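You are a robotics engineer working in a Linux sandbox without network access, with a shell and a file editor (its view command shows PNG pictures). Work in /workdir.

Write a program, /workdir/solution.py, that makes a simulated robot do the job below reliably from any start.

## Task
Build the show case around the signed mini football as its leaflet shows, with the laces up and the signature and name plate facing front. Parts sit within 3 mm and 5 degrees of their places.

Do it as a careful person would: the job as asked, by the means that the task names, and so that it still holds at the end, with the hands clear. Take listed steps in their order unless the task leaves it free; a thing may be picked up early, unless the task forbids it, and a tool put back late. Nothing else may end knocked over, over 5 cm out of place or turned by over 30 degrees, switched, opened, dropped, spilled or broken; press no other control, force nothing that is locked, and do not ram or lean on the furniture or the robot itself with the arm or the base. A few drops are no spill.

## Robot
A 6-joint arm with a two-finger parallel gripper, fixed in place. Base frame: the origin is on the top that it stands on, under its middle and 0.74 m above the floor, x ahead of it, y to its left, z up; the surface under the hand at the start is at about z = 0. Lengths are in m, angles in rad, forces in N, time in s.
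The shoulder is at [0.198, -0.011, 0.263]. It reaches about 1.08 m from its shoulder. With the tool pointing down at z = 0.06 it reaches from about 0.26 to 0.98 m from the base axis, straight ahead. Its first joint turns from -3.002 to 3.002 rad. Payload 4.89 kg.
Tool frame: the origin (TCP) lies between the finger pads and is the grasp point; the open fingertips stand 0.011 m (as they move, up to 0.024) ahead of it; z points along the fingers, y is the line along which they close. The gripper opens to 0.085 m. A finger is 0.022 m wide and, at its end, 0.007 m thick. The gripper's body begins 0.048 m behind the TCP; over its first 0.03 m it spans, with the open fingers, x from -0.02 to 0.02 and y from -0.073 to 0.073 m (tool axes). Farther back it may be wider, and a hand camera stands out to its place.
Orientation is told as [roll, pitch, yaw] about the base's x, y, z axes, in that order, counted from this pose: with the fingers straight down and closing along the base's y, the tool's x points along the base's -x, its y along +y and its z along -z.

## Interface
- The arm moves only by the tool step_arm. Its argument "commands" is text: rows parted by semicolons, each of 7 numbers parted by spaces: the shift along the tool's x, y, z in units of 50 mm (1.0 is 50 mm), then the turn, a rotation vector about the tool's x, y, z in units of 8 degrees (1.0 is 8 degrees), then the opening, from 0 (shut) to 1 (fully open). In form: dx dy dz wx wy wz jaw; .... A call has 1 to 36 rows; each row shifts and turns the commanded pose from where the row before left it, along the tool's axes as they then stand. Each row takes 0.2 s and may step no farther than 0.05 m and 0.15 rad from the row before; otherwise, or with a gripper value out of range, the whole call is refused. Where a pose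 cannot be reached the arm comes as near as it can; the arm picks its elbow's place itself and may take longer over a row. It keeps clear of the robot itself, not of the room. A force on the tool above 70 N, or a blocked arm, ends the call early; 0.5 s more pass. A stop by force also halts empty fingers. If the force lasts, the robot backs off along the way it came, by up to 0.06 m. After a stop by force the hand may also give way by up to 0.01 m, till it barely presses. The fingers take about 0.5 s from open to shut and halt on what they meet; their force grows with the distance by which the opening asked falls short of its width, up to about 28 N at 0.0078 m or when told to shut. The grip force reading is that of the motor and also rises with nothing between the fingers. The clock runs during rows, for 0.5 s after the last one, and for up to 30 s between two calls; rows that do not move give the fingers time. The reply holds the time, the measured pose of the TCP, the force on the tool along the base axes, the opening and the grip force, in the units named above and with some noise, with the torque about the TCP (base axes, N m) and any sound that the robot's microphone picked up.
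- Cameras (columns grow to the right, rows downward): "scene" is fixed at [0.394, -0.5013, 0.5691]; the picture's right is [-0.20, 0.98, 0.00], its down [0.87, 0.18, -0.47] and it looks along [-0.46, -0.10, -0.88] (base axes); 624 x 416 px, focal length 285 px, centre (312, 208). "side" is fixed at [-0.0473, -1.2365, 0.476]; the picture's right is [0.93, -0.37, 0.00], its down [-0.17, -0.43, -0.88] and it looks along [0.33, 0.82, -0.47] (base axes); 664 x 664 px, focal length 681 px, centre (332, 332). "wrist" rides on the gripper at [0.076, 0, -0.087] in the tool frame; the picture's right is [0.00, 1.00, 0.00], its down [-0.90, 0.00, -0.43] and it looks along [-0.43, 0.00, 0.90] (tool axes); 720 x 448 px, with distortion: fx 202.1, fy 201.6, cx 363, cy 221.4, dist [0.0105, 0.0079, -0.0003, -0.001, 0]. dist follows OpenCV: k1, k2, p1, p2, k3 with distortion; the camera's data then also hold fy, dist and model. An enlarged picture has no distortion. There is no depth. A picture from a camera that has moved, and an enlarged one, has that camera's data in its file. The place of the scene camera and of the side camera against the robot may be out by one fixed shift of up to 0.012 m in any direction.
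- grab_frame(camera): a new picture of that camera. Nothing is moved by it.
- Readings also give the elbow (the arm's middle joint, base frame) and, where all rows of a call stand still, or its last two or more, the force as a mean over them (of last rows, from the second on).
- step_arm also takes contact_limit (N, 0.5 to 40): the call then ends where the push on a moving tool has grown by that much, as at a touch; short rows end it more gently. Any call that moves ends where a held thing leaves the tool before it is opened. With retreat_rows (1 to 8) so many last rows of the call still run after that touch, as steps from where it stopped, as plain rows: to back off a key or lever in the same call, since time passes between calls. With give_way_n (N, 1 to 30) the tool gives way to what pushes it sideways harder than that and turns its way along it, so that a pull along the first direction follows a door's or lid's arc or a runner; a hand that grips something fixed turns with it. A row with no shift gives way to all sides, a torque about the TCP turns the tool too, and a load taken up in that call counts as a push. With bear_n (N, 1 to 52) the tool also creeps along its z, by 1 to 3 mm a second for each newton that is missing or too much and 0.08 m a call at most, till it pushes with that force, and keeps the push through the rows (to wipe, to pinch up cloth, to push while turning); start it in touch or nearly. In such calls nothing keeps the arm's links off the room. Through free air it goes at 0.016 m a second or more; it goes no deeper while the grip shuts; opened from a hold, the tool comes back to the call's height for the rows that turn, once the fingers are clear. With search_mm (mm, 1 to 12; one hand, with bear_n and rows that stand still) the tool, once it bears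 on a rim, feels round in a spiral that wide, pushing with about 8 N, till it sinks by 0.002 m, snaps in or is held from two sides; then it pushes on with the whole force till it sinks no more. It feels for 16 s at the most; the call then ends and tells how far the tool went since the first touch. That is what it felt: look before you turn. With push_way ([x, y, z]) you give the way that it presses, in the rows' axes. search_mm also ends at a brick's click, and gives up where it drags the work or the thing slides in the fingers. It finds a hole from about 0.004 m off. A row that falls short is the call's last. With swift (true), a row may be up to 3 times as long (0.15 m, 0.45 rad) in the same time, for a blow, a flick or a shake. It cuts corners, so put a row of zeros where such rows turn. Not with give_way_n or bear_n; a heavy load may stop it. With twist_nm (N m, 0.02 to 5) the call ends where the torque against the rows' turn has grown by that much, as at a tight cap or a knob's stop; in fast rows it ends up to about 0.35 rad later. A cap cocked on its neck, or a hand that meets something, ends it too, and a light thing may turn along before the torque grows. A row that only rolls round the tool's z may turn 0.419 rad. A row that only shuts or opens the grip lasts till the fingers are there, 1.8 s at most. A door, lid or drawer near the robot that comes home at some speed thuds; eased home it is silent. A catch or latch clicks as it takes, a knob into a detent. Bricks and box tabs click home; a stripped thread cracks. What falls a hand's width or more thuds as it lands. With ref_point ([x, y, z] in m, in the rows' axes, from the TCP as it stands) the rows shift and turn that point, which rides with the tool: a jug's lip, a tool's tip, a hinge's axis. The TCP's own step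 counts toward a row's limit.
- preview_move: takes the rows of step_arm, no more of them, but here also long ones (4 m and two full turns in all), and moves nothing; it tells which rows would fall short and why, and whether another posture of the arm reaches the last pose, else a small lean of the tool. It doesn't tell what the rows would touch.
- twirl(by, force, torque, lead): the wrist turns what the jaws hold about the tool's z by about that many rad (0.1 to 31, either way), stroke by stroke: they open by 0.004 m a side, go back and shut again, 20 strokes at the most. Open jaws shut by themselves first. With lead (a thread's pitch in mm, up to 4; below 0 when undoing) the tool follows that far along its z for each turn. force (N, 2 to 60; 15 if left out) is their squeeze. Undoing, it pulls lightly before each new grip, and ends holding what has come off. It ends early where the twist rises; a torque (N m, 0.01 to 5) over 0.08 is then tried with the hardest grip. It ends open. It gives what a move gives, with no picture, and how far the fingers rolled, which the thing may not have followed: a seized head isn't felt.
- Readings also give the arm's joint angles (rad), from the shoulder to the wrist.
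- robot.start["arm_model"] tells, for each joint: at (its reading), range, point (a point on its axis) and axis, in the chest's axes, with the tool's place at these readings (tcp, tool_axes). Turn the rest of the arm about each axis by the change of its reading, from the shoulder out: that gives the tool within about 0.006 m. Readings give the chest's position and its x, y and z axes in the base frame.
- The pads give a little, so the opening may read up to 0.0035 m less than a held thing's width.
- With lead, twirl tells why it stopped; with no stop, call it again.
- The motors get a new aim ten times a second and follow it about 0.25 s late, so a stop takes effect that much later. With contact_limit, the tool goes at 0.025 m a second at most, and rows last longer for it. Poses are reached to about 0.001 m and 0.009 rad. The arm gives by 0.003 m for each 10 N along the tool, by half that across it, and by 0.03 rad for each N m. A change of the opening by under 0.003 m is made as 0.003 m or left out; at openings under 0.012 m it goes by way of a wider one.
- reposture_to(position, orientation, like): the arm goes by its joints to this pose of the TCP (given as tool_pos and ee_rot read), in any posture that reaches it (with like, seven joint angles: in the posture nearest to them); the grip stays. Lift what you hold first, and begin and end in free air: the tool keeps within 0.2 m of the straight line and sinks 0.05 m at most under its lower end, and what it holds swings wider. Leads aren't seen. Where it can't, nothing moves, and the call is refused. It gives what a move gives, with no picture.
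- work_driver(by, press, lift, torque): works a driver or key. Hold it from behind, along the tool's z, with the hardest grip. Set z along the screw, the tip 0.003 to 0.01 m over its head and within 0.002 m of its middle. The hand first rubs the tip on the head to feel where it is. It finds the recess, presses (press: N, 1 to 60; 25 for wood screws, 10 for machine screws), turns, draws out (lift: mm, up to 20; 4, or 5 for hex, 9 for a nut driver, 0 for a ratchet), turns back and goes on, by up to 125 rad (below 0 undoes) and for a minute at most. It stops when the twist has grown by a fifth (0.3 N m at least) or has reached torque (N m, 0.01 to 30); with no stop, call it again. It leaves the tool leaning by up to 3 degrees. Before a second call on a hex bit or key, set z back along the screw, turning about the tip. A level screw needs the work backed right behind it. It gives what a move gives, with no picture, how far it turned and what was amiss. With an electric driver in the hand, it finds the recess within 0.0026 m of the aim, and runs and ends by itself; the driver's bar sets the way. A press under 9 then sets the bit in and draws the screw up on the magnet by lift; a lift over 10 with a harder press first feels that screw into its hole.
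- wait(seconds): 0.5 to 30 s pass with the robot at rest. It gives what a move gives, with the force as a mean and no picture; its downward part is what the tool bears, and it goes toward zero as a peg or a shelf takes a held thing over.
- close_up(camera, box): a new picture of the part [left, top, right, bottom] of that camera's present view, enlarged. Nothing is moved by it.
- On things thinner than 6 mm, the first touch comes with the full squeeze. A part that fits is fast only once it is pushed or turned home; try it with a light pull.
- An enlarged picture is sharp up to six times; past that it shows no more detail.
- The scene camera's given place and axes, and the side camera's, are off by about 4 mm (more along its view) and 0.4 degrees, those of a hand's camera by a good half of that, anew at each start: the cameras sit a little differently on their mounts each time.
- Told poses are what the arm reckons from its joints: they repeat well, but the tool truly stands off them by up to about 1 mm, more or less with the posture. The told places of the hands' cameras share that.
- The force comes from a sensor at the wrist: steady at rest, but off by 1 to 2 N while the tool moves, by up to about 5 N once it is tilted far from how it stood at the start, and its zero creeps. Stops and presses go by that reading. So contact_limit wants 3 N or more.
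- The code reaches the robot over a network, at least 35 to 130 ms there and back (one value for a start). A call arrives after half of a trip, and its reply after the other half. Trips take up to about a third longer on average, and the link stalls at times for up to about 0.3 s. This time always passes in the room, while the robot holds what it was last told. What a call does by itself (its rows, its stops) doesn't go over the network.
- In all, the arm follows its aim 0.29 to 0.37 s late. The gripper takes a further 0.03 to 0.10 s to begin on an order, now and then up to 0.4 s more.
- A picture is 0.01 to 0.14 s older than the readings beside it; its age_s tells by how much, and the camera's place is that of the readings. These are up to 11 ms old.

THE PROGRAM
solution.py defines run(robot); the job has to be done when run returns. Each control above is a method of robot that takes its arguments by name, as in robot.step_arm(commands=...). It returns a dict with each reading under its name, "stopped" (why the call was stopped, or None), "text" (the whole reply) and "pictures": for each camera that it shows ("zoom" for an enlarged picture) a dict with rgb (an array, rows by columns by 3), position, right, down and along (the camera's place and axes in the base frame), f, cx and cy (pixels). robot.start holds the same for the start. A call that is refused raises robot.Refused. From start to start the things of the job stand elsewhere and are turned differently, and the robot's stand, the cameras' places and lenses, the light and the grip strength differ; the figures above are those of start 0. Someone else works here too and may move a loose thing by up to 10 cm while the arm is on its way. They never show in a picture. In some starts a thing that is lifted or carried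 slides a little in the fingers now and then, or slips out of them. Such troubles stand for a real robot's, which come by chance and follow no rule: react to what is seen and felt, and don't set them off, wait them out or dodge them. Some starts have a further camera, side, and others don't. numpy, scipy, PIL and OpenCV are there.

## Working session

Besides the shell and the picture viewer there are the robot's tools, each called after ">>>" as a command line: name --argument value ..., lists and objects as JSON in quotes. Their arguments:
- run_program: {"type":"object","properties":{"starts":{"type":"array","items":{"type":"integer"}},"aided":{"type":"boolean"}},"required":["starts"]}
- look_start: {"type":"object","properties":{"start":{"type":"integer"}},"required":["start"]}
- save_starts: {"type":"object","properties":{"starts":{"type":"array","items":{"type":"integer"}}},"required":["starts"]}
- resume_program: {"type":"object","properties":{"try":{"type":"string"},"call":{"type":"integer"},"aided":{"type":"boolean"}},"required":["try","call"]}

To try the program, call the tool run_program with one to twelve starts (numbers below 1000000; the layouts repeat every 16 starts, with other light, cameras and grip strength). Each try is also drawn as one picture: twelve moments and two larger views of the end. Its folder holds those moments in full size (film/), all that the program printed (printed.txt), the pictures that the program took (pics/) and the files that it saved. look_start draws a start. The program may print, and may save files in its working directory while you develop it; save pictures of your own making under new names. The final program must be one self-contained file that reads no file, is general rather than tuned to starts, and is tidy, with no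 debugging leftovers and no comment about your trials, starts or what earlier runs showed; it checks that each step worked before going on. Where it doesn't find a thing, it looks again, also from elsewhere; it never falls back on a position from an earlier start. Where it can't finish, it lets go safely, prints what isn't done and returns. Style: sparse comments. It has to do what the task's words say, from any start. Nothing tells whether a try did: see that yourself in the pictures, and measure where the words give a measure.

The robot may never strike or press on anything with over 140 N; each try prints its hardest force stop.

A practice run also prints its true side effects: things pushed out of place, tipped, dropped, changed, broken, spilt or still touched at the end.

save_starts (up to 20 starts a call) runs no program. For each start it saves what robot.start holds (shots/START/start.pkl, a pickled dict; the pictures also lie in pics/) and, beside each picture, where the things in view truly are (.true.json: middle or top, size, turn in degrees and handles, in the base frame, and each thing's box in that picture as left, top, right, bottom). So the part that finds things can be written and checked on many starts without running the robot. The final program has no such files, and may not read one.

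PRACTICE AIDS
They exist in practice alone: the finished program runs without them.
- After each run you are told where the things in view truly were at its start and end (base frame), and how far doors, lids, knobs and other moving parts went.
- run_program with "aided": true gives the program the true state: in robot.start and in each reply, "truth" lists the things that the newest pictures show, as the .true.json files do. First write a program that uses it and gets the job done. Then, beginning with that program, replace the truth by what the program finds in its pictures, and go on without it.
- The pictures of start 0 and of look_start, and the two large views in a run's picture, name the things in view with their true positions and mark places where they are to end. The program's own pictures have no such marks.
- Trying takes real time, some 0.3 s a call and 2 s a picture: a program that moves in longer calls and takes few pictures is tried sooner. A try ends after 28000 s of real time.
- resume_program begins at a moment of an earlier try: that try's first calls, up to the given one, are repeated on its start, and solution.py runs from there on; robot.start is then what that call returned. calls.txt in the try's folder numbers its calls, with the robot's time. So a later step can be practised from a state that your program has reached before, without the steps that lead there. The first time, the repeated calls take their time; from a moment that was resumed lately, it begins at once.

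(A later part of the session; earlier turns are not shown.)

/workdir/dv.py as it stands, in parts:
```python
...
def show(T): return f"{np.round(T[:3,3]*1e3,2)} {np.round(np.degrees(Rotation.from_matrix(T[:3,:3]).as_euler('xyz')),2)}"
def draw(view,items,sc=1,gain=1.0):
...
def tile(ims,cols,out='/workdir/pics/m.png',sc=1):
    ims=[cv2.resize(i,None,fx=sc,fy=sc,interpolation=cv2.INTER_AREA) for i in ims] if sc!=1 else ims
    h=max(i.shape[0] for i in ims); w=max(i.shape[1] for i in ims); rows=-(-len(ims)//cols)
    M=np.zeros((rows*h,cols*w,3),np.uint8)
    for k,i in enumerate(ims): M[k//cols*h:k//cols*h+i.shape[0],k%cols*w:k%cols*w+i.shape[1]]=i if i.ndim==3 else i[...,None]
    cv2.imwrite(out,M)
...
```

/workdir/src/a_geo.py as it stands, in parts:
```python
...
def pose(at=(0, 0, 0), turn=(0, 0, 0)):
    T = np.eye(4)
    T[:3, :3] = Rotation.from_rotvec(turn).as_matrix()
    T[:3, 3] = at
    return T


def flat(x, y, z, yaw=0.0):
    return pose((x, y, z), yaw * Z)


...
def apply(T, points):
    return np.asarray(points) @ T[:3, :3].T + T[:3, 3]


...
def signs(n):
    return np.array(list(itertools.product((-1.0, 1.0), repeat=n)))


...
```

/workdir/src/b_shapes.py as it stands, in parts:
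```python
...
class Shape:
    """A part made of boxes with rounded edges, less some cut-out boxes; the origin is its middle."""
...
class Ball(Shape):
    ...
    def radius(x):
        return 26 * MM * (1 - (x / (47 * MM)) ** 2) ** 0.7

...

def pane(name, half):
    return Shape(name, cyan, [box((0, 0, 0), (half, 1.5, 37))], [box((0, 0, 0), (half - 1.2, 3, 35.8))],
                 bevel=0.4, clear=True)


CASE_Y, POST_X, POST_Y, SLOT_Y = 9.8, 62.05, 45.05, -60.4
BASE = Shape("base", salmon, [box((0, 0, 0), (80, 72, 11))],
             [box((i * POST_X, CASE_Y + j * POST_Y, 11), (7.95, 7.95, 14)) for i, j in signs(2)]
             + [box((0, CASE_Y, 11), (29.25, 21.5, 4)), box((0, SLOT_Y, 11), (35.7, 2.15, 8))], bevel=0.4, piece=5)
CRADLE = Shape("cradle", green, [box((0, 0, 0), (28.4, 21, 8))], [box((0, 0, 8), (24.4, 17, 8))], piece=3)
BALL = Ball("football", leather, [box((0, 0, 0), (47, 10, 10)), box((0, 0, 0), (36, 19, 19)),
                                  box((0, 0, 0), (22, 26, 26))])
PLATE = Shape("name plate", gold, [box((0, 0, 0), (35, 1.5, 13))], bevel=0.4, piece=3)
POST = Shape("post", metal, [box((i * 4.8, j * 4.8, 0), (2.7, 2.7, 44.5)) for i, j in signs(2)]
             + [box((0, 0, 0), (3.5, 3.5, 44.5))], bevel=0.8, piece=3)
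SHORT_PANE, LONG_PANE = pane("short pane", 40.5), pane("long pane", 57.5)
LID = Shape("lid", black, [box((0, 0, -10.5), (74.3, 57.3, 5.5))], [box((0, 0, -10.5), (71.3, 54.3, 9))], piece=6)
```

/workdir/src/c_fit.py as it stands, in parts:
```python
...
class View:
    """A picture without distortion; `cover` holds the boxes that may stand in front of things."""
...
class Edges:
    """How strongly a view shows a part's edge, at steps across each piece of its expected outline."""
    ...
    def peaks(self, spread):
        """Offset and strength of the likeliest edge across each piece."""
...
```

```bash
cd /workdir && for r in 005 006 007; do echo == $r; sed -n '/def run/,$p' runs/${r}_start0/solution.py; head -c 3500 runs/${r}_start0/printed.txt; done; python3 - <<'EOF'
import pickle,json,glob
s=pickle.load(open('shots/0/start.pkl','rb')); print(s['arm_model'])
from collections import defaultdict
d=defaultdict(set)
for f in glob.glob('shots/*/pics/*.true.json'):
    for t in json.load(open(f))['things']: d[t['name']].add((tuple(t.get('size',())),t.get('centre',[0,0,0])[2]))
for k,v in d.items(): print(k,v)
EOF
```

```text
== 005
def run(robot):
    a=Arm(robot)
    p=np.array([0.25,-0.5,0.15])
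    a.go(p,down(-1.57),hold=3)
    L=[]
    def rec(tag):
        l=a.last; L.append((tag,a.p.copy(),a.R.copy(),l['tool_pos'],l['ee_rot'],l['joint angles']))
    rec('s')
    for ax in range(3):
        for sg in (1,-1):
            for i in range(16):
                p=p.copy(); p[ax]+=sg*0.0002
                a.send(a.rows(p,a.R)); rec(f'ax{ax}')
    rng=np.random.default_rng(0)
    for i in range(30):
        q=p+rng.uniform(-.002,.002,3)
        a.send(a.rows(q+[0,0,0.02],a.R)+a.rows(q,a.R)); rec('fromabove')
    for i in range(8):
        a.send(a.rows(p+rng.uniform(-.02,.02,3),a.R)+a.rows(p,a.R)+[[0]*6+[1]]*2); rec('same')
    for i in range(16):
        a.send(a.rows(p,down(-1.57,0.0005*i))); rec('pitch')
    pickle.dump(L,open('log.pkl','wb'))
go [ 0.25 -0.5   0.15] -> [0.2494, -0.4997, 0.1493] [-0.002, 0.0, -1.565] [0.1, -0.3, -0.1] 0.0852 0.0 None 3.9 []
== 006
def run(robot):
    a=Arm(robot)
    p=np.array([0.25,-0.5,0.15])
    a.go(p,down(-1.57),hold=3)
    Z=[[0]*6+[1]]
    def rec(tag):
        l=a.last; e=Rot.from_matrix(rot_of(l['ee_rot'])@a.R.T).as_rotvec()
        print(tag,np.round((np.array(l['tool_pos'])-a.p)*1e3,1),np.round(e*1e3).astype(int),round(l['clock'],1))
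    for i in range(8):
        a.send(a.rows(a.p+[0,0,-.0015],a.R)); rec('down1.5')
    for i in range(6):
        a.send(a.rows(a.p+[0,0,-.0015],a.R),contact_limit=4); rec('down1.5cl')
    for i in range(4):
        a.send(a.rows(a.p+[0,0,-.01],a.R),contact_limit=4); rec('down10cl')
    for i in range(6):
        a.send(a.rows(p+[0,0,.005],down(-1.53))+a.rows(p,down(-1.57))); rec('bounce')
        a.send(Z*2); rec('   hold')
    for i in range(6):
        a.send(a.rows(p+[.004,0,0],down(-1.57))+a.rows(p,down(-1.57))+Z*2); rec('from+x')
    for i in range(6):
        a.send(a.rows(p-[.004,0,0],down(-1.57))+a.rows(p,down(-1.57))+Z*2); rec('from-x')
    for i in range(8):
        q=p+[0.0001*i,0,0]
        a.send(a.rows(q+[0,0,.003],down(-1.57))+a.rows(q,down(-1.57))+Z*2); rec('up3 dx%d'%i)
    for i in range(8):
        q=p+[0.0001*i,0,-0.0015*i]
        a.send(a.rows(q,down(-1.57))+Z*2); rec('slant dx%d'%i)
    for i in range(8):
        a.send(a.rows(p+[0,0,.005],down(-1.53))+a.rows(p,down(-1.57+0.002*i))+Z); rec('yaw')
go [ 0.25 -0.5   0.15] -> [0.25, -0.5, 0.1495] [0.0, 0.0, -1.569] [0.2, -0.3, -0.3] 0.0852 0.0 None 4.0 []
down1.5 [-0.3  0.1 -0.6] [0 0 1] 4.9
down1.5 [-0.3  0.  -0.2] [0 0 1] 5.9
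down1.5 [-0.3  0.2 -0.6] [0 0 1] 6.8
down1.5 [-0.4  0.1 -0.1] [0 0 1] 7.8
down1.5 [-0.5  0.2 -0.7] [0 0 1] 8.8
down1.5 [-0.4  0.1 -0.1] [0 0 1] 9.7
down1.5 [-0.4  0.  -0.4] [0 0 1] 10.7
down1.5 [-0.4  0.1 -0.1] [0 0 1] 11.6
down1.5cl [-0.3 -0.1 -0.6] [0 0 1] 12.6
down1.5cl [-0.3  0.2 -0.1] [0 0 1] 13.6
down1.5cl [-0.3  0.2 -0.6] [0 0 1] 14.5
down1.5cl [-0.4  0.2 -0.1] [0 0 1] 15.5
down1.5cl [-0.3  0.1 -0.6] [0 0 1] 16.4
down1.5cl [-0.3  0.2 -0.2] [0 0 1] 17.4
down10cl [-0.3  0.2 -0.1] [0 0 1] 18.6
down10cl [-0.5  0.2 -0.4] [2 0 1] 19.7
down10cl [-0.1  0.   0. ] [0 0 1] 20.9
down10cl [-0.3  0.  -0.2] [0 0 1] 22.0
bounce [-0.5 -0.2 -0.1] [-4  0  1] 23.4
   hold [-0.5 -0.1 -0.3] [-4  0  1] 24.6
bounce [-0.5 -0.3 -0.2] [5 2 3] 25.7
   hold [-0.5 -0.3 -0.2] [5 2 3] 26.9
bounce [-0.5 -0.3  0. ] [ 4  2 -1] 28.1
   hold [-0.5 -0.3 -0.1] [ 4  2 -1] 29.2
bounce [-0.5 -0.2 -0.3] [4 2 3] 30.4
   hold [-0.5 -0.1 -0.4] [4 2 5] 31.5
bounce [-0.5 -0.1  0. ] [4 2 1] 32.7
   hold [-0.5  0.  -0.1] [4 2 1] 33.9
bounce [-0.5  0.   0.1] [4 2 3] 35.0
   hold [-0.5  0.1  0.1] [4 2 3] 36.2
from+x [-0.4  0.3  0. ] [4 2 3] 37.7
from+x [-0.6 -0.5 -0.1] [4 2 3] 39.3
from+x [-0.2 -0.5 -0.1] [4 2 3] 40.9
from+x [-0.7 -0.6 -0.1] [4 2 3] 42.4
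from+x [-0.2 -0.5 -0.1] [4 2 3] 44.0
from+x [-0.8 -0.6 -0.1] [4 2 3] 45.5
from-x [-0.5  0.2 -0.2] [4 2 3] 47.1
from-x [-0.9  0.1 -0.2] [4 2 3] 48.7
from-x [-0.9  0.1 -0.3] [4 2 3] 50.2
from-x [-0.5  0.2 -0.4] [4 2 3] 51.8
from-x [-0.9  0.1 -0.5] [4 2 3] 53.3
from-x [-0.5  0.2 -0.5] [4 2 3] 54.9
up3 dx0 [-0.5  0.2 -0.4] [4 2 3] 56.5
up3 dx1 [-0.6  0.2 -0.1] [4 2 3] 58.0
up3 dx2 [-0.7  0.2 -0.6] [4 2 3] 59.6
up3 dx3 [-0.8  0.3 -0.3] [4 2 3] 61.1
up3 dx4 [-0.9  0.3  0.2] [4 2 3] 62.7
up3 dx5 [-1.   0.3 -0.1] [4 2 3] 64.3
up3 dx6 [-0.9 -0.6 -0.3] [4 2 3] 65.8
up3 dx7 [-0.1 -0.5  0. ] [4 2 3] 67.4
slant dx0 [-0.6  0.5  0.2] [4 2 3] 68.8
slant dx1 [-0.6  0.5 -0.5] [4 2 3] 70.1
slant dx2 [-0.8  0.5  0.1] [4 2 3] 71.5
slant dx3 [-0.9  0.3 -0.6] [4 2 3] 72.8
slant dx4 [-0.1  0.5 -0.2] [4 2 3] 74.2
slant dx5 [-0.2  0.3 -0.6] [4 2 3] 75.6
slant dx6 [-0.2  0.4 -0.3] [4 2 3] 76.9
slant dx7 [-0.4  0.3 -0.7] [4 2 3] 78.3
yaw [-0.3 -0.2 -0.1] [ 0  2 -1] 79.6
yaw [-0.3 -0.1  0.1] [0 0 2] 81.0
yaw [-0.3 -0.1 -0.3] [ 1  0 -3] 82.4
yaw [-0.3 -0.1 -0.2] [0 0 4] 83.7
yaw [-0.3 -0.1 -0.2] [ 0  0 -2] 85.1
yaw [-0.3 -0.1  0.1] [-2  0  1] 86.4
yaw [-0.3 -0.1 -0.3] [-2  0 -1] 87.8
yaw [-0.3 -0.2 -0.5] [ 0  0 -1] 89.2
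== 007
def run(robot):
    a=Arm(robot)
    p=np.array([0.25,-0.5,0.15]); Y=-0.7
    a.go(p,down(Y),hold=3)
    Z=[[0]*6+[1]]
    def rec(tag):
        l=a.last; e=Rot.from_matrix(rot_of(l['ee_rot'])@a.R.T).as_rotvec(); d=np.array(l['tool_pos'])-a.p
        print(tag,np.round(d*1e3,1),'tool',np.round(a.R.T@d*1e3,1),np.round(e*1e3).astype(int),round(l['clock'],1))
    def repo(q,y):
        a.last=robot.reposture_to(position=[float(v) for v in q],orientation=[0,0,y],like=a.last['joint angles']); a.p=np.array(q); a.R=down(y)
    rng=np.random.default_rng(1)
    for i in range(8):
        repo(p+rng.uniform(-1,1,3)*(0.0005 if i>3 else 0.01),Y+rng.uniform(-.004,.004)); rec('repo')
        if i%4==3:
            a.send(Z*2); rec('   hold')
            a.send(a.rows(a.p+[0,0,-.005],a.R)); rec('   down')
    print(a.last['text'])
    for i in range(14):
        a.send(a.rows(a.p+[0.0002,0,0],a.R)+Z); rec('x+')
    for i in range(8):
        a.send(a.rows(a.p+[0.0003,0,0],a.R)+Z,contact_limit=4); rec('x+cl')
    for i in range(8):
        a.send(a.rows(a.p+[0.0003,0,0],a.R)+Z,give_way_n=10); rec('x+gw')
    for i in range(8):
        a.send(a.rows(a.p+[0.0003,0,0],a.R)+Z,swift=True); rec('x+sw')
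go [ 0.25 -0.5   0.15] -> [0.2499, -0.4996, 0.15] [0.0, -0.002, -0.702] [0.2, -0.5, 0.1] 0.0852 0.0 None 2.5 []
repo [-0.2 -0.2  0.1] tool [ 0.  -0.3 -0.1] [-1 -2 -6] 3.5
repo [ 0.4  0.3 -0.3] tool [-0.1  0.5  0.3] [-1 -2 -1] 4.5
repo [ 0.  -0.2  0.4] tool [-0.1 -0.1 -0.4] [ 0  0 -2] 5.5
repo [0.2 0.  0.2] tool [-0.1  0.2 -0.2] [-1 -2 -2] 6.5
   hold [0.2 0.  0.3] tool [-0.1  0.2 -0.3] [-1 -2 -2] 7.7
   down [0.2 0.  0.1] tool [-0.1  0.2 -0.1] [-1 -2 -2] 8.7
repo [-0.4 -0.1 -0.2] tool [ 0.3 -0.4  0.2] [-1 -2  0] 9.7
repo [ 0.   0.3 -0.6] tool [0.2 0.3 0.6] [-1 -2 -6] 10.6
repo [-0.3 -0.2  0.3] tool [ 0.1 -0.3 -0.3] [-1 -2  0] 11.6
repo [ 0.5 -0.5  0.3] tool [-0.7 -0.  -0.3] [-1 -2  1] 12.6
   hold [ 0.5 -0.5  0.3] tool [-0.7 -0.  -0.3] [-1 -2  1] 13.7
   down [ 0.5 -0.3  0.2] tool [-0.6  0.1 -0.2] [0 0 1] 14.7
clock: 14.7
tool_pos: [0.2502, -0.4998, 0.1452]
ee_rot: [0.0, 0.0, -0.702]
ft_force: [0.5, 0.0, 0.0]
torque: [0.0, 0.06, 0.0]
grip_width: 0.0852
gripper_force: 0.0
joint angles: [-1.461, 0.337, 0.0, 2.019, 2.356, 1.569, -0.759]
elbow: [0.082, -0.139, 0.6639]
joints allow a turn about the tool's z of: [3.665, -2.269]
chest position: [-0.0001, 0.0, 0.2631]
chest axes: [[1.0, 0.0, 0.0], [0.0, 1.0, 0.0], [0.0, 0.0, 1.0]]
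x+ [ 0.3 -0.3  0.4] tool [-0.4  0.  -0.4] [-1 -2  1] 15.8
x+ [ 0.1 -0.3  0.4] tool [-0.3 -0.1 -0.4] [-1 -2  1] 17.0
x+ [-0.1 -0.3  0.3] tool [-0.1 -0.2 -0.3] [-1 -2  1] 18.2
x+ [-0.3 -0.3  0.4] tool [ 0.  -0.4 -0.4] [-1 -2  1] 19.4
x+ [-0.5 -0.3  0.3] tool [ 0.2 -0.5 -0.3] [-1 -2  1] 20.5
x+ [0.2 0.  0.2] tool [-0.2  0.2 -0.2] [-1 -2  1] 21.7
x+ [-0.1  0.   0.2] tool [ 0.1 -0.  -0.2] [-1 -2  1] 22.8
x+ [-0.2  0.   0.2] tool [ 0.1 -0.1 -0.2] [-1 -2  1] 24.0
x+ [-0.4  0.   0.2] tool [ 0.3 -0.2 -0.2] [-1 -2  1] 25.2
x+ [-0.6  0.   0.2] tool [ 0.4 -0.3 -0.2] [-1 -2  1] 26.3
x+ [ 0.5 -0.9  0.3] tool [-1.  -0.3 -0.3] [-1 -2  1] 27.5
x+ [ 0.2 -0.9  0.3] tool [-0.7 -0.5 -0.3] [-1 -2  1] 28.6
x+ [ 0.  -0.9  0.3] tool [-0.6 -0.6 -0.3] [-1 -2  1] 29.8
x+ [-0.2 -0.9  0.3] tool [-0.4 -0.8 -0.3] [-1 -2  1] 31.0
x+cl [ 0.5 -0.7 -0. ] tool [-0.8 -0.2  0. ] [-1 -2  1] 32.1
x+cl [ 0.2 -0.7  0.1] tool [-0.6 -0.4 -0.1] [-1 -2  1] 33.3
x+cl [-0.1 -0.7  0.1] tool [-0.4 -0.6 -0.1] [-1 -2  1] 34.4
x+cl [-0.4 -0.7  0.1] tool [-0.2 -0.7 -0.1] [-1 -2  1] 35.6
x+cl [ 0.3 -0.4  0.1] tool [-0.5 -0.1 -0.1] [-1 -2  1] 36.8
x+cl [ 0.  -0.4  0.1] tool [-0.3 -0.3 -0.1] [-1 -2  1] 37.9
x+cl [-0.3 -0.4  0.1] tool [-0.  -0.5 -0.1] [-1 -2  1] 39.1
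x+cl [ 0.4 -0.1 -0. ] tool [-0.4  0.2  0. ] [-1 -2  1] 40.2
x+gw [ 0.1 -0.1 -0. ] tool [-0.2  0.   0. ] [-1 -2  1] 41.4
x+gw [-0.2 -0.1 -0. ] tool [ 0.1 -0.2  0. ] [-1 -2  1] 42.6
x+gw [-0.5 -0.1 -0. ] tool [ 0.3 -0.4  0. ] [-1 -2  1] 43.7
x+gw [ 0.3 -0.2  0.3] tool [-0.4  0.1 -0.3] [-1 -2  1] 44.9
x+gw [-0.1 -0.2  0.3] tool [-0.1 -0.2 -0.3] [-1 -2  1] 46.0
x+gw [-0.3 -0.2  0.3] tool [ 0.1 -0.3 -0.3] [-1 -2  1] 47.2
x+gw [-0.6 -0.2  0.3] tool [ 0.3 -0.5 -0.3] [-1 -2  1] 48.4
x+gw [0.  0.1 0.1] tool [ 0.1  0.1 -0.1] [-1 -2  1] 49.5
x+sw [-0.4  0.1  0.1] tool [ 0.4 -0.1 -0.1] [-1 -2  1] 50.7
x+sw [-0.7  0.1  0.1] tool [ 0.6 -0.3 -0.1] [-1 -2  1] 51.9
x+sw [ 0.1 -0.5 -0.1] tool [-0.4 -0.3  0.1] [-1 -2  1] 53.0
x+sw [-0.2 -0.5 -0.1] tool [-0.2 -0.5  0.1] [-1 -2  1] 54.2
x+sw [-0.5 -0.5 -0.1] tool [ 0.  -0.7  0.1] [-1 -2  1] 55.3
x+sw [ 0.  -0.5 -0.1] tool [-0.3 -0.3  0.1] [-1 -2  1] 56.5
x+sw [-0.4 -0.5 -0. ] tool [-0.  -0.6  0. ] [-1 -2  1] 57.7
x+sw [-0.6 -0.5 -0. ] tool [ 0.1 -0.7  0. ] [-1 -2  1] 58.8
{'at': [-1.65161, 0.29182, 0.0, 1.68494, 1.97624, 1.57115, -1.65178], 'range': [[-2.96706, 2.96706], [-1.65806, 1.95477], [0.0, 0.0], [0.03491, 2.86234], [-1.15192, 4.76475], [-2.96706, 2.96706], [-3.05433, 3.05433]], 'point': [[0.06, 0.0, 0.0], [0.1976, -0.0111, 0.0], [0.1976, -0.0111, 0.0], [0.0571, -0.1225, 0.4071], [0.0281, -0.4814, 0.2522], [0.1547, -0.4917, 0.2522], [0.1466, -0.5913, 0.1522]], 'axis': [[0.0, 0.0, 1.0], [0.9967, -0.0806, 0.0], [0.0, 0.0, 0.0], [0.9967, -0.0806, 0.0], [-0.9967, 0.0806, 0.0], [0.0806, 0.9967, 0.0006], [-0.0003, 0.0007, -1.0]], 'slides': [False, False, False, False, False, False, False], 'tcp': [0.1465, -0.5912, 0.0101], 'tool_axes': [[-1.0, -0.0002, 0.0003], [-0.0002, 1.0, 0.0007], [-0.0003, 0.0007, -1.0]]}
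show case base {((0.16, 0.144, 0.022), 0.011)}
ball cradle {((0.057, 0.042, 0.016), 0.008), ((0.057, 0.042, 0.016), 0.013), ((0.057, 0.042, 0.016), 0.012), ((0.057, 0.042, 0.016), 0.017)}
signed mini football {((0.094, 0.052, 0.052), 0.035)}
grooved post {((0.015, 0.015, 0.089), 0.054)}
long clear pane {((0.115, 0.003, 0.074), 0.046)}
short clear pane {((0.081, 0.003, 0.074), 0.046)}
show case lid {((0.149, 0.115, 0.032), 0.025)}
name plate {((0.07, 0.003, 0.026), 0.022)}
football board {((0.26, 0.23, 0.017), 0.009)}
leaflet {((0.42, 0.193, 0.265), 0.133)}
yellow towel {((), 0.023)}
pane board {((0.26, 0.23, 0.023), 0.012)}
```

```bash
cd /workdir && python3 - <<'EOF'
import pickle,numpy as np
np.set_printoptions(precision=2,suppress=True,linewidth=200)
L=pickle.load(open('runs/005_start0/log.pkl','rb'))
for tag,p,R,tp,rot,q in L:
    if tag in('fromabove','same','pitch') or tag=='ax1': print(tag,(p-[.25,-.5,.15])*1e3,(np.array(tp)-[.25,-.5,.15])*1e3,rot,q[0],q[1],q[3])
EOF
```

```text
ax1 [-0.   0.2  0. ] [-0.6  0.5 -0.7] [-0.002, 0.0, -1.565] -1.461 0.328 2.016
ax1 [-0.   0.4  0. ] [-0.6  0.5 -0.7] [-0.002, 0.0, -1.565] -1.461 0.328 2.016
ax1 [-0.   0.6  0. ] [-0.6  0.5 -0.7] [-0.002, 0.0, -1.565] -1.461 0.328 2.016
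ax1 [-0.   0.8  0. ] [-0.6  0.5 -0.7] [-0.002, 0.0, -1.565] -1.461 0.328 2.016
ax1 [-0.  1.  0.] [-0.6  0.5 -0.7] [-0.002, 0.0, -1.565] -1.461 0.328 2.016
ax1 [-0.   1.2  0. ] [-0.7  1.4 -0.8] [-0.002, 0.0, -1.565] -1.461 0.326 2.019
ax1 [-0.   1.4  0. ] [-0.7  1.3 -0.8] [-0.002, 0.0, -1.565] -1.461 0.326 2.019
ax1 [-0.   1.6  0. ] [-0.7  1.3 -0.8] [-0.002, 0.0, -1.565] -1.461 0.326 2.019
ax1 [-0.   1.8  0. ] [-0.7  1.3 -0.8] [-0.002, 0.0, -1.565] -1.461 0.326 2.019
ax1 [-0.  2.  0.] [-0.7  1.3 -0.8] [-0.002, 0.0, -1.565] -1.461 0.326 2.019
ax1 [-0.   2.2  0. ] [-0.9  2.4 -0.6] [-0.002, 0.0, -1.565] -1.461 0.325 2.021
ax1 [-0.   2.4  0. ] [-0.9  2.3 -0.5] [-0.002, 0.0, -1.565] -1.461 0.325 2.021
ax1 [-0.   2.6  0. ] [-0.9  2.3 -0.5] [-0.002, 0.0, -1.565] -1.461 0.325 2.021
ax1 [-0.   2.8  0. ] [-0.9  2.3 -0.5] [-0.002, 0.0, -1.565] -1.461 0.325 2.021
ax1 [-0.  3.  0.] [-0.3  3.4 -0.9] [-0.002, 0.0, -1.565] -1.459 0.323 2.025
ax1 [-0.   3.2  0. ] [-0.3  3.4 -0.8] [-0.002, 0.0, -1.565] -1.459 0.323 2.023
ax1 [-0.  3.  0.] [-0.3  3.4 -0.9] [-0.002, 0.0, -1.565] -1.459 0.323 2.023
ax1 [-0.   2.8  0. ] [-0.1  3.  -0.6] [-0.002, 0.0, -1.565] -1.459 0.325 2.023
ax1 [-0.   2.6  0. ] [ 0.   2.6 -0.7] [-0.002, 0.0, -1.565] -1.459 0.325 2.021
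ax1 [-0.   2.4  0. ] [ 0.   2.6 -0.7] [-0.002, 0.0, -1.565] -1.459 0.325 2.021
ax1 [-0.   2.2  0. ] [ 0.   2.6 -0.7] [-0.002, 0.0, -1.565] -1.459 0.325 2.021
ax1 [-0.  2.  0.] [ 0.   2.6 -0.7] [-0.002, 0.0, -1.565] -1.459 0.325 2.021
ax1 [-0.   1.8  0. ] [-0.7  1.2 -0.5] [-0.002, 0.0, -1.565] -1.461 0.326 2.018
ax1 [-0.   1.6  0. ] [-0.5  1.4 -0.4] [-0.002, 0.0, -1.565] -1.461 0.326 2.019
ax1 [-0.   1.4  0. ] [-0.5  1.4 -0.4] [-0.002, 0.0, -1.565] -1.461 0.326 2.019
ax1 [-0.   1.2  0. ] [-0.5  1.4 -0.4] [-0.002, 0.0, -1.565] -1.461 0.326 2.019
ax1 [-0.  1.  0.] [-0.6  1.4 -0.4] [-0.002, 0.0, -1.565] -1.461 0.326 2.019
ax1 [-0.   0.8  0. ] [-0.1  0.3 -0.6] [-0.002, 0.0, -1.565] -1.461 0.328 2.016
ax1 [-0.   0.6  0. ] [-0.1  0.3 -0.6] [-0.002, 0.0, -1.565] -1.461 0.328 2.016
ax1 [-0.   0.4  0. ] [-0.1  0.3 -0.6] [-0.002, 0.0, -1.565] -1.461 0.328 2.016
ax1 [-0.   0.2  0. ] [-0.1  0.3 -0.6] [-0.002, 0.0, -1.565] -1.461 0.328 2.016
ax1 [-0.  0.  0.] [-0.1  0.3 -0.6] [-0.002, 0.0, -1.565] -1.461 0.328 2.016
fromabove [ 0.55 -0.92 -1.84] [-0.1 -0.7 -2.1] [-0.002, 0.002, -1.565] -1.461 0.333 2.014
fromabove [-1.93  1.25  1.65] [-2.3  1.1  1.1] [-0.002, 0.0, -1.565] -1.464 0.323 2.018
fromabove [0.43 0.92 0.17] [ 0.3  1.1 -0.2] [-0.002, 0.0, -1.565] -1.459 0.326 2.016
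fromabove [ 1.74  1.26 -1.99] [ 1.   1.4 -1.9] [-0.002, 0.002, -1.565] -1.457 0.33 2.018
fromabove [ 1.43 -1.87  0.92] [ 1.5 -1.8  0.7] [-0.002, 0.0, -1.565] -1.457 0.33 2.007
fromabove [-1.3   1.45  0.17] [-1.4  1.9 -0.1] [-0.002, 0.0, -1.565] -1.463 0.325 2.021
fromabove [-0.8  -0.31 -1.89] [-1.1 -0.1 -2. ] [-0.002, 0.002, -1.565] -1.463 0.332 2.016
fromabove [-1.5   0.68  0.59] [-1.8  0.7  0.1] [-0.002, 0.0, -1.565] -1.464 0.326 2.018
fromabove [ 0.46 -0.47  1.99] [ 0.  -0.3  2.1] [-0.002, 0.0, -1.565] -1.461 0.325 2.011
fromabove [1.92 0.74 0.6 ] [1.4 0.9 0.1] [-0.002, 0.0, -1.565] -1.457 0.326 2.014
fromabove [ 0.75 -0.44 -1.46] [ 0.7 -0.4 -1.1] [-0.002, 0.0, -1.565] -1.459 0.332 2.012
fromabove [ 0.89  0.1  -0.76] [ 0.6 -0.1 -0.9] [-0.002, 0.0, -1.565] -1.459 0.33 2.014
fromabove [-0.06  1.56  1.74] [-0.4  1.8  1.4] [-0.002, 0.0, -1.565] -1.461 0.323 2.018
fromabove [-0.57  0.29 -0.71] [-0.9  0.1 -1.3] [-0.002, 0.0, -1.565] -1.463 0.33 2.016
fromabove [ 0.38 -0.65 -0.43] [ 0.1 -0.7 -0.9] [-0.002, 0.0, -1.565] -1.461 0.332 2.012
fromabove [ 1.56 -1.09  0.49] [ 0.9 -1.5  0.4] [-0.002, 0.0, -1.565] -1.459 0.33 2.009
fromabove [-1.66  1.33  1.15] [-2.5  1.5  1.2] [-0.002, 0.0, -1.565] -1.464 0.321 2.019
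fromabove [-1.04  1.51 -1.77] [-1.   1.5 -1.9] [-0.002, 0.002, -1.565] -1.463 0.328 2.021
fromabove [-0.66 -1.4  -0.2 ] [-0.6 -2.  -0.6] [-0.002, 0.0, -1.565] -1.463 0.332 2.011
fromabove [ 1.19 -1.08 -1.79] [ 1.1 -1.2 -1.8] [-0.002, 0.0, -1.565] -1.459 0.335 2.011
fromabove [-0.38 -1.21 -1.64] [-0.8 -1.2 -1.6] [-0.002, 0.0, -1.565] -1.463 0.332 2.012
fromabove [ 0.32 -0.81  0.69] [-0.1 -1.1  0.7] [-0.002, 0.0, -1.565] -1.461 0.33 2.011
fromabove [-1.2   1.77 -0.54] [-1.7  1.9 -0.8] [-0.002, 0.002, -1.565] -1.463 0.325 2.021
fromabove [-1.58  0.52  1.71] [-2.3  0.6  1.3] [-0.002, 0.0, -1.565] -1.464 0.323 2.016
fromabove [-0.24  1.82 -0.  ] [-0.8  1.7  0.5] [-0.002, 0.0, -1.565] -1.461 0.325 2.019
fromabove [-0.3   0.48  1.98] [-0.1  0.6  2.2] [-0.002, 0.0, -1.565] -1.461 0.323 2.014
fromabove [ 1.8  -0.16  1.03] [ 1.7 -0.2  0.7] [-0.002, 0.0, -1.565] -1.457 0.328 2.011
fromabove [-0.01  0.12  1.14] [-0.3  0.6  1.5] [-0.002, 0.0, -1.565] -1.461 0.325 2.014
fromabove [-0.34  0.94  0.84] [-0.4  0.7  0.9] [-0.002, 0.0, -1.565] -1.461 0.325 2.016
fromabove [ 1.73 -1.54  0.92] [ 1.2 -1.6  0.7] [-0.002, 0.0, -1.565] -1.459 0.33 2.007
same [-0.  0.  0.] [-0.7 -0.3 -0.1] [-0.002, 0.0, -1.565] -1.461 0.328 2.014
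same [-0.  0.  0.] [-0.3 -0.3 -0.1] [-0.002, 0.0, -1.565] -1.461 0.328 2.014
same [-0.  0.  0.] [ 0.   0.3 -0.9] [-0.002, 0.0, -1.565] -1.461 0.33 2.014
same [-0.  0.  0.] [-0.4  0.3 -0.2] [-0.002, 0.0, -1.565] -1.461 0.328 2.016
same [-0.  0.  0.] [-0.4  0.3 -0.1] [-0.002, 0.0, -1.565] -1.461 0.328 2.014
same [-0.  0.  0.] [-0.5  0.5 -0.3] [-0.002, 0.0, -1.565] -1.461 0.328 2.016
same [-0.  0.  0.] [-0.3  0.2 -0.6] [-0.002, 0.0, -1.565] -1.461 0.33 2.014
same [-0.  0.  0.] [-0.1 -0.2  0.2] [-0.002, 0.0, -1.565] -1.461 0.328 2.012
pitch [-0.  0.  0.] [-0.1 -0.1  0.2] [-0.002, 0.0, -1.565] -1.461 0.328 2.014
pitch [-0.  0.  0.] [-0.1 -0.1  0.2] [-0.002, 0.0, -1.565] -1.461 0.328 2.014
pitch [-0.  0.  0.] [-0.1 -0.1  0.2] [-0.002, 0.0, -1.565] -1.461 0.328 2.014
pitch [-0.  0.  0.] [-0.1 -0.1  0.2] [-0.002, 0.0, -1.565] -1.461 0.328 2.014
pitch [-0.  0.  0.] [-0.1 -0.1  0.2] [-0.002, 0.0, -1.565] -1.461 0.328 2.014
pitch [-0.  0.  0.] [-0.1 -0.1  0.2] [-0.002, 0.0, -1.565] -1.461 0.328 2.014
pitch [-0.  0.  0.] [-0.1 -0.1  0.2] [-0.002, 0.0, -1.565] -1.461 0.328 2.014
pitch [-0.  0.  0.] [-0.1 -0.1  0.2] [-0.002, 0.0, -1.565] -1.461 0.328 2.012
pitch [-0.  0.  0.] [-0.1 -0.1  0.2] [-0.002, 0.0, -1.565] -1.461 0.328 2.012
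pitch [-0.  0.  0.] [-0.1 -0.1  0.2] [-0.002, 0.0, -1.565] -1.461 0.328 2.012
pitch [-0.  0.  0.] [-0.1 -0.1  0.2] [-0.002, 0.0, -1.565] -1.461 0.328 2.012
pitch [-0.  0.  0.] [-0.1 -0.1  0.2] [-0.002, 0.0, -1.565] -1.461 0.328 2.014
pitch [-0.  0.  0.] [-0.2  0.   0. ] [-0.003, 0.007, -1.571] -1.461 0.33 2.009
pitch [-0.  0.  0.] [-0.2  0.   0. ] [-0.002, 0.007, -1.571] -1.461 0.33 2.009
pitch [-0.  0.  0.] [-0.2  0.   0. ] [-0.002, 0.007, -1.571] -1.461 0.33 2.009
pitch [-0.  0.  0.] [-0.2  0.   0. ] [-0.002, 0.007, -1.571] -1.461 0.33 2.009
```

```bash
cd /workdir && python3 - <<'EOF'
s=open('src/b_shapes.py').read()
i=s.index("def pane(name")
s=s[:i]+'''def pane(name, half):
    return Shape(name, cyan, [box((0, 0, 0), (half, 1.5, 37))], [box((0, 0, 0), (half - 1.2, 1.5, 35.8))],
                 bevel=0.4, clear=True)


CASE_Y, POST_X, POST_Y, SLOT_Y = 9.8, 62.05, 45.05, -60.4
BASE = Shape("base", salmon, [box((0, 0, 0), (80, 72, 11))],
             [box((i * POST_X, CASE_Y + j * POST_Y, 4), (7.95, 7.95, 7)) for i, j in signs(2)]
             + [box((0, CASE_Y, 9), (29.25, 21.5, 2)), box((0, SLOT_Y, 7), (35.7, 2.15, 4))], bevel=0.4, piece=5)
CRADLE = Shape("cradle", green, [box((0, 0, 0), (28.4, 21, 8))], [box((0, 0, 4), (24.4, 17, 4))], piece=3)
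BALL = Ball("football", leather, [box((0, 0, 0), (47, 10, 10)), box((0, 0, 0), (36, 19, 19)),
                                  box((0, 0, 0), (22, 26, 26))])
PLATE = Shape("name plate", gold, [box((0, 0, 0), (35, 1.5, 13))], bevel=0.4, piece=3)
POST = Shape("post", metal, [box((i * 4.8, j * 4.8, 0), (2.7, 2.7, 44.5)) for i, j in signs(2)]
             + [box((0, 0, 0), (3.5, 3.5, 44.5))], bevel=0.8, piece=3)
SHORT_PANE, LONG_PANE = pane("short pane", 40.5), pane("long pane", 57.5)
LID = Shape("lid", black, [box((0, 0, -10), (74.3, 57.3, 6))], [box((0, 0, -10), (71.3, 54.3, 6))], piece=6, clear=True)
'''
s=s.replace("return 26 * MM * (1 - (x / (47 * MM)) ** 2) ** 0.7","return 26.7 * MM * (1 - (x / (47.5 * MM)) ** 2) ** 0.77")
open('src/b_shapes.py','w').write(s)
EOF
cat > t3.py <<'EOF'
from dv import *
L=pickle.load(open('runs/004_start0/log.pkl','rb'))
D=pose(np.array([1.22,-.17,1.44])*1e-3,np.array([-2.19,.21,-.27])*1e-3)
V=[View(l['pic'],np.array([1.05,1.05,1.1]),D) for l in L]
r=np.radians
def byedge(sh,T,vs):
    from collections import defaultdict
    d=defaultdict(list)
    for v in vs:
        e=Edges(sh,T,v,.001); o,s=e.peaks(.0008)
        P=apply(inv(T),e.points)/MM; N=e.out@T[:3,:3]
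        for p,n,oo,ss in zip(P,N,o,s):
            if ss<.25: continue
            ax=int(np.argmax(np.abs(n[:2])))
            d[(ax,int(round(abs(p[ax]))),int(np.sign(n[ax]*p[ax])),int(round(p[2]/3)*3),round(n[2]*3)/3)].append(oo/MM)
    for k in sorted(d):
        if len(d[k])>5: print('   ',k[:4],round(k[4],2),len(d[k]),round(np.median(d[k]),2),round(np.std(d[k]),2))
for top in (-5,-4,-3.5,-3,-2):
    c=(top-16)/2;h=(top+16)/2
    sh=Shape("lid", black, [box((0, 0, c), (74.3, 57.3, h))], [box((0, 0, c), (71.3, 54.3, h))], piece=6, clear=True)
    T,s=fit(sh,flat(.243,-.203,.025,r(-90)),V[37:41],[.01,.01,.002,.003,.003,.1],[.004,.004,0,0,0,.06]); print(top,show(T),s)
    if top==-3: byedge(sh,T,V[37:41]); ims=[draw(V[k],[(sh,T)],gain=1.5) for k in (37,40)]
T,s=fit(CRADLE,flat(.234,-.335,.017,r(-105)),V[25:29],[.01,.01,.002,.03,.03,.1],[.004,.004,0,0,0,.06]); print(show(T),s); byedge(CRADLE,T,V[25:29]); ims+=[draw(V[26],[(CRADLE,T)],gain=1.5)]
T,s=fit(BASE,flat(.204,-.512,.011,r(-91)),V[0:9],[.01,.01,.002,.03,.03,.1],[.004,.004,0,0,0,.06]); print(show(T),s); byedge(BASE,T,V[0:9]); ims+=[draw(V[1],[(BASE,T)],gain=1.5)]
tile(ims,2)
EOF
python3 t3.py
```

```text
-5 [ 242.33 -202.9    26.55] [ -0.01  -0.14 -89.98] 0.5004667610834563
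-4 [ 242.58 -202.87   25.48] [ -0.22  -0.17 -90.01] 0.6910798534338359
-3.5 [ 242.61 -202.86   25.06] [ -0.19  -0.24 -90.01] 0.7421436780140744
-3 [ 242.62 -202.82   24.63] [ -0.17  -0.33 -90.  ] 0.7511019288418659
    (0, 71, -1, -15) -0.67 34 -0.26 0.09
    (0, 71, -1, -15) -0.33 61 0.01 0.04
    (0, 71, -1, -15) 0.0 18 -0.09 0.05
    (0, 71, -1, -3) 0.0 18 0.44 0.15
    (0, 74, 1, -3) 0.0 38 0.1 0.14
    (0, 74, 1, -3) 0.33 69 0.05 0.11
    (0, 74, 1, -3) 0.67 38 -0.13 0.08
    (1, 54, -1, -15) -0.67 24 -0.27 0.11
    (1, 54, -1, -15) -0.33 64 0.17 0.67
    (1, 54, -1, -15) 0.0 24 -1.08 0.33
    (1, 54, -1, -3) 0.0 48 -0.09 0.41
    (1, 57, 1, -15) 0.0 50 -0.59 0.59
    (1, 57, 1, -3) 0.0 25 0.41 0.31
    (1, 57, 1, -3) 0.33 75 0.12 0.2
    (1, 57, 1, -3) 0.67 38 -0.09 0.12
-2 [ 242.65 -202.85   23.67] [ -0.13  -0.22 -89.97] 0.6691793340614635
[ 233.89 -335.05   17.07] [   0.34   -0.44 -105.26] 0.8570267148797527
    (0, 24, -1, 9) 0.0 11 -0.39 0.05
    (0, 24, -1, 9) 0.33 11 -0.13 0.05
    (0, 28, 1, -9) 0.0 14 -1.44 0.24
    (0, 28, 1, 9) 0.0 28 0.07 0.15
    (0, 28, 1, 9) 0.33 56 0.21 0.16
    (1, 17, -1, 9) 0.0 16 -0.15 0.01
    (1, 17, -1, 9) 0.33 48 -0.06 0.04
    (1, 21, 1, -9) -0.33 21 -0.3 0.03
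    (1, 21, 1, -9) 0.0 19 -0.15 0.02
    (1, 21, 1, 9) 0.0 19 -0.05 0.01
    (1, 21, 1, 9) 0.33 76 -0.03 0.06
[ 203.86 -512.54   11.26] [  0.01  -0.11 -90.68] 0.9565823557526387
    (0, 29, -1, 12) 0.0 54 -0.11 0.21
    (0, 36, -1, 12) 0.0 6 -0.17 0.09
    (0, 54, 1, 12) 0.0 30 0.21 0.14
    (0, 54, 1, 12) 0.33 72 -0.06 0.14
    (0, 80, 1, 12) 0.0 87 0.24 0.16
    (0, 80, 1, 12) 0.33 348 0.06 0.14
    (0, 80, 1, 12) 0.67 87 -0.07 0.11
    (1, 12, -1, 12) 0.0 24 -0.02 0.15
    (1, 12, -1, 12) 0.33 24 -0.09 0.06
    (1, 27, 1, 12) 0.0 6 -0.31 0.08
    (1, 27, 1, 12) 0.33 24 -0.13 0.13
    (1, 31, -1, 12) 0.0 36 0.06 0.18
    (1, 43, -1, 12) 0.0 12 -0.06 0.09
    (1, 47, 1, 12) 0.0 18 0.27 0.14
    (1, 47, 1, 12) 0.33 30 0.07 0.16
    (1, 58, 1, 12) 0.0 60 0.05 0.11
    (1, 58, 1, 12) 0.33 75 0.02 0.13
    (1, 72, 1, 12) 0.0 192 0.19 0.15
    (1, 72, 1, 12) 0.33 288 -0.03 0.21
    (1, 72, 1, 12) 0.67 96 -0.12 0.12
```

View /workdir/pics/m.png

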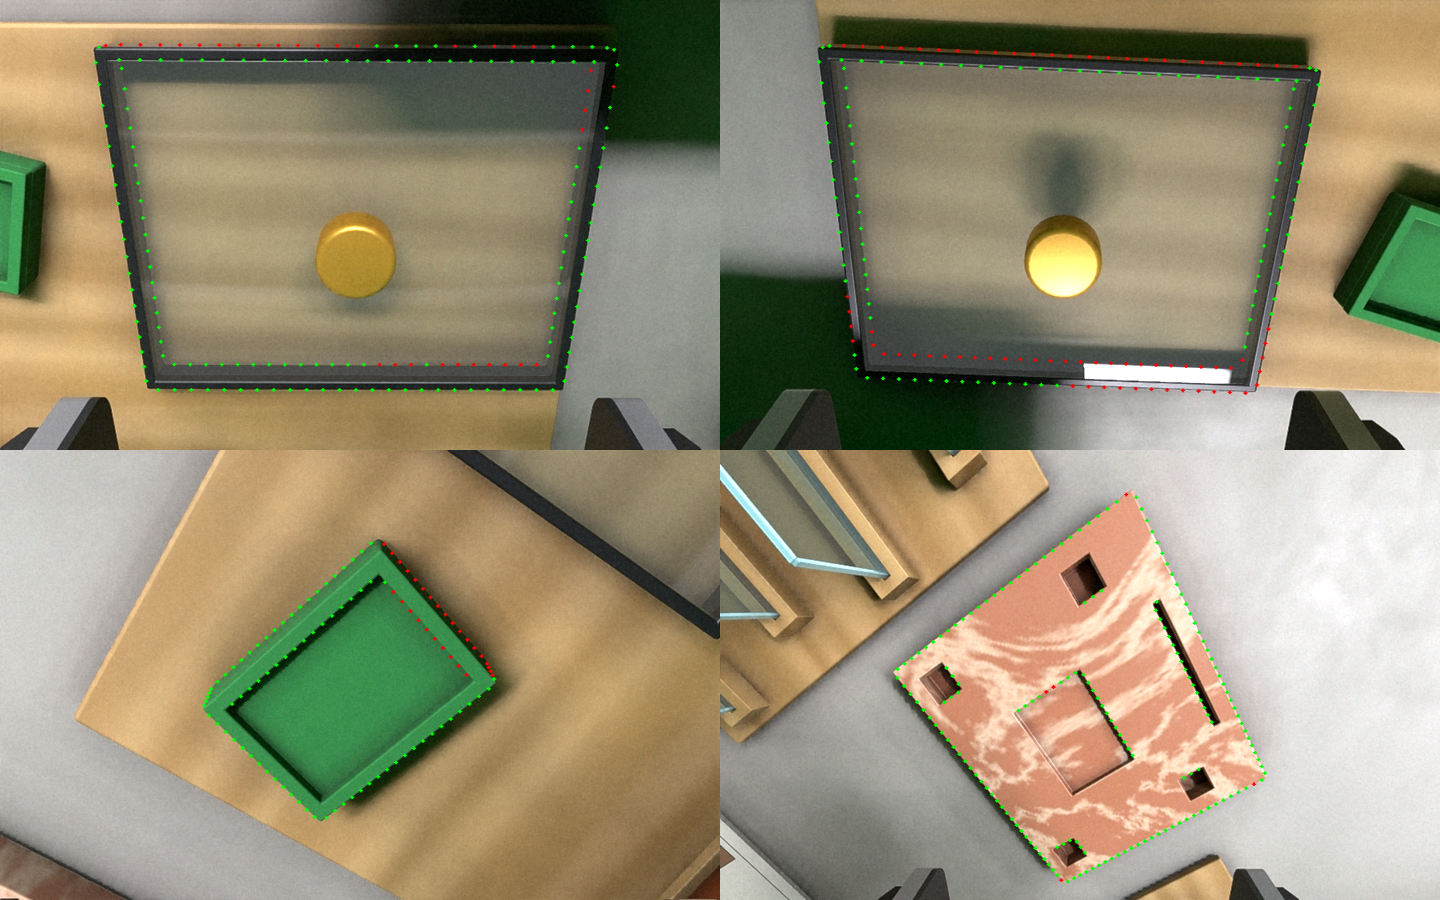

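```bash
cd /workdir && cat > t4.py <<'EOF'
from dv import *
L=pickle.load(open('runs/004_start0/log.pkl','rb'))
D=pose(np.array([1.22,-.17,1.44])*1e-3,np.array([-2.19,.21,-.27])*1e-3)
V=[View(l['pic'],np.array([1.05,1.05,1.1]),D) for l in L]
r=np.radians
def rms(sh,T,vs):
    o,s=np.hstack([Edges(sh,T,v,.0008).peaks(.0006) for v in vs]); o=o[s>.3]/MM
    return np.round([np.median(o),np.mean(np.minimum(np.abs(o),.4))],3)
for bev in (.4,.7,1,1.3):
  for g in (0,.15,.3):
    sh=Shape("base", salmon, [box((0, 0, 0), (80+g, 72+g, 11))],
             [box((i * POST_X, CASE_Y + j * POST_Y, 4), (7.95-g, 7.95-g, 7)) for i, j in signs(2)]
             + [box((0, CASE_Y, 9), (29.25-g, 21.5-g, 2)), box((0, SLOT_Y, 7), (35.7-g, 2.15-g, 4))], bevel=bev, piece=5)
    T,s=fit(sh,flat(.204,-.512,.011,r(-91)),V[0:9],[.01,.01,.002,.03,.03,.1],[.004,.004,0,0,0,.06]); print(bev,g,show(T),round(s,2),rms(sh,T,V[0:9]))
for bev in (.4,.7,1,1.3):
  for g in (0,.15,.3):
    sh=Shape("cradle", green, [box((0, 0, 0), (28.4+g, 21+g, 8))], [box((0, 0, 4), (24.4-g, 17-g, 4))], piece=3,bevel=bev)
    T,s=fit(sh,flat(.234,-.335,.017,r(-105)),V[25:29],[.01,.01,.002,.03,.03,.1],[.004,.004,0,0,0,.06]); print(bev,g,show(T),round(s,2),rms(sh,T,V[25:29]))
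tile([np.clip(255*(V[k].rgb/200)**.7,0,255).astype(np.uint8)[...,::-1] for k in (25,26,27,28)],2)
EOF
python3 t4.py
```

```text
0.4 0 [ 203.86 -512.54   11.26] [  0.01  -0.11 -90.68] 0.96 [0.03 0.14]
0.4 0.15 [ 203.88 -512.55   10.89] [  0.02  -0.12 -90.69] 0.96 [0.01 0.14]
0.4 0.3 [ 203.89 -512.57   10.52] [  0.03  -0.11 -90.69] 0.93 [-0.01  0.14]
0.7 0 [ 203.86 -512.54   11.5 ] [  0.01  -0.12 -90.68] 0.95 [0.03 0.15]
0.7 0.15 [ 203.88 -512.55   11.12] [  0.02  -0.12 -90.69] 0.96 [0.01 0.14]
0.7 0.3 [ 203.89 -512.57   10.75] [  0.03  -0.11 -90.69] 0.93 [-0.01  0.14]
1 0 [ 203.87 -512.53   11.73] [  0.01  -0.11 -90.68] 0.95 [0.03 0.15]
1 0.15 [ 203.88 -512.55   11.36] [  0.02  -0.11 -90.69] 0.96 [0.01 0.14]
1 0.3 [ 203.89 -512.57   10.98] [  0.03  -0.1  -90.69] 0.95 [-0.01  0.14]
1.3 0 [ 203.87 -512.54   11.96] [  0.    -0.11 -90.68] 0.94 [0.04 0.15]
1.3 0.15 [ 203.88 -512.55   11.59] [  0.01  -0.11 -90.68] 0.96 [0.01 0.14]
1.3 0.3 [ 203.89 -512.57   11.22] [  0.02  -0.1  -90.69] 0.95 [-0.01  0.14]
0.4 0 [ 233.89 -335.05   16.99] [   0.35   -0.45 -105.26] 0.83 [-0.07  0.15]
0.4 0.15 [ 233.84 -335.03   16.63] [   0.43   -0.56 -105.27] 0.72 [-0.09  0.18]
0.4 0.3 [ 233.79 -334.98   16.34] [   0.65   -0.74 -105.32] 0.63 [-0.11  0.21]
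0.7 0 [ 233.87 -335.03   17.25] [   0.38   -0.42 -105.26] 0.87 [-0.06  0.13]
0.7 0.15 [ 233.85 -335.03   16.87] [   0.46   -0.54 -105.26] 0.78 [-0.09  0.18]
0.7 0.3 [ 233.8  -334.98   16.57] [   0.64   -0.73 -105.32] 0.63 [-0.11  0.21]
1 0 [ 233.86 -335.02   17.47] [   0.27   -0.42 -105.27] 0.87 [-0.05  0.12]
1 0.15 [ 233.88 -335.04   17.07] [   0.36   -0.56 -105.27] 0.83 [-0.11  0.17]
1 0.3 [ 233.81 -334.98   16.8 ] [   0.63   -0.71 -105.33] 0.64 [-0.11  0.2 ]
1.3 0 [ 233.85 -335.02   17.68] [   0.17   -0.43 -105.29] 0.88 [-0.02  0.12]
1.3 0.15 [ 233.88 -335.03   17.31] [   0.36   -0.54 -105.27] 0.85 [-0.1   0.16]
1.3 0.3 [ 233.82 -334.98   17.03] [   0.63   -0.69 -105.31] 0.66 [-0.11  0.2 ]
```

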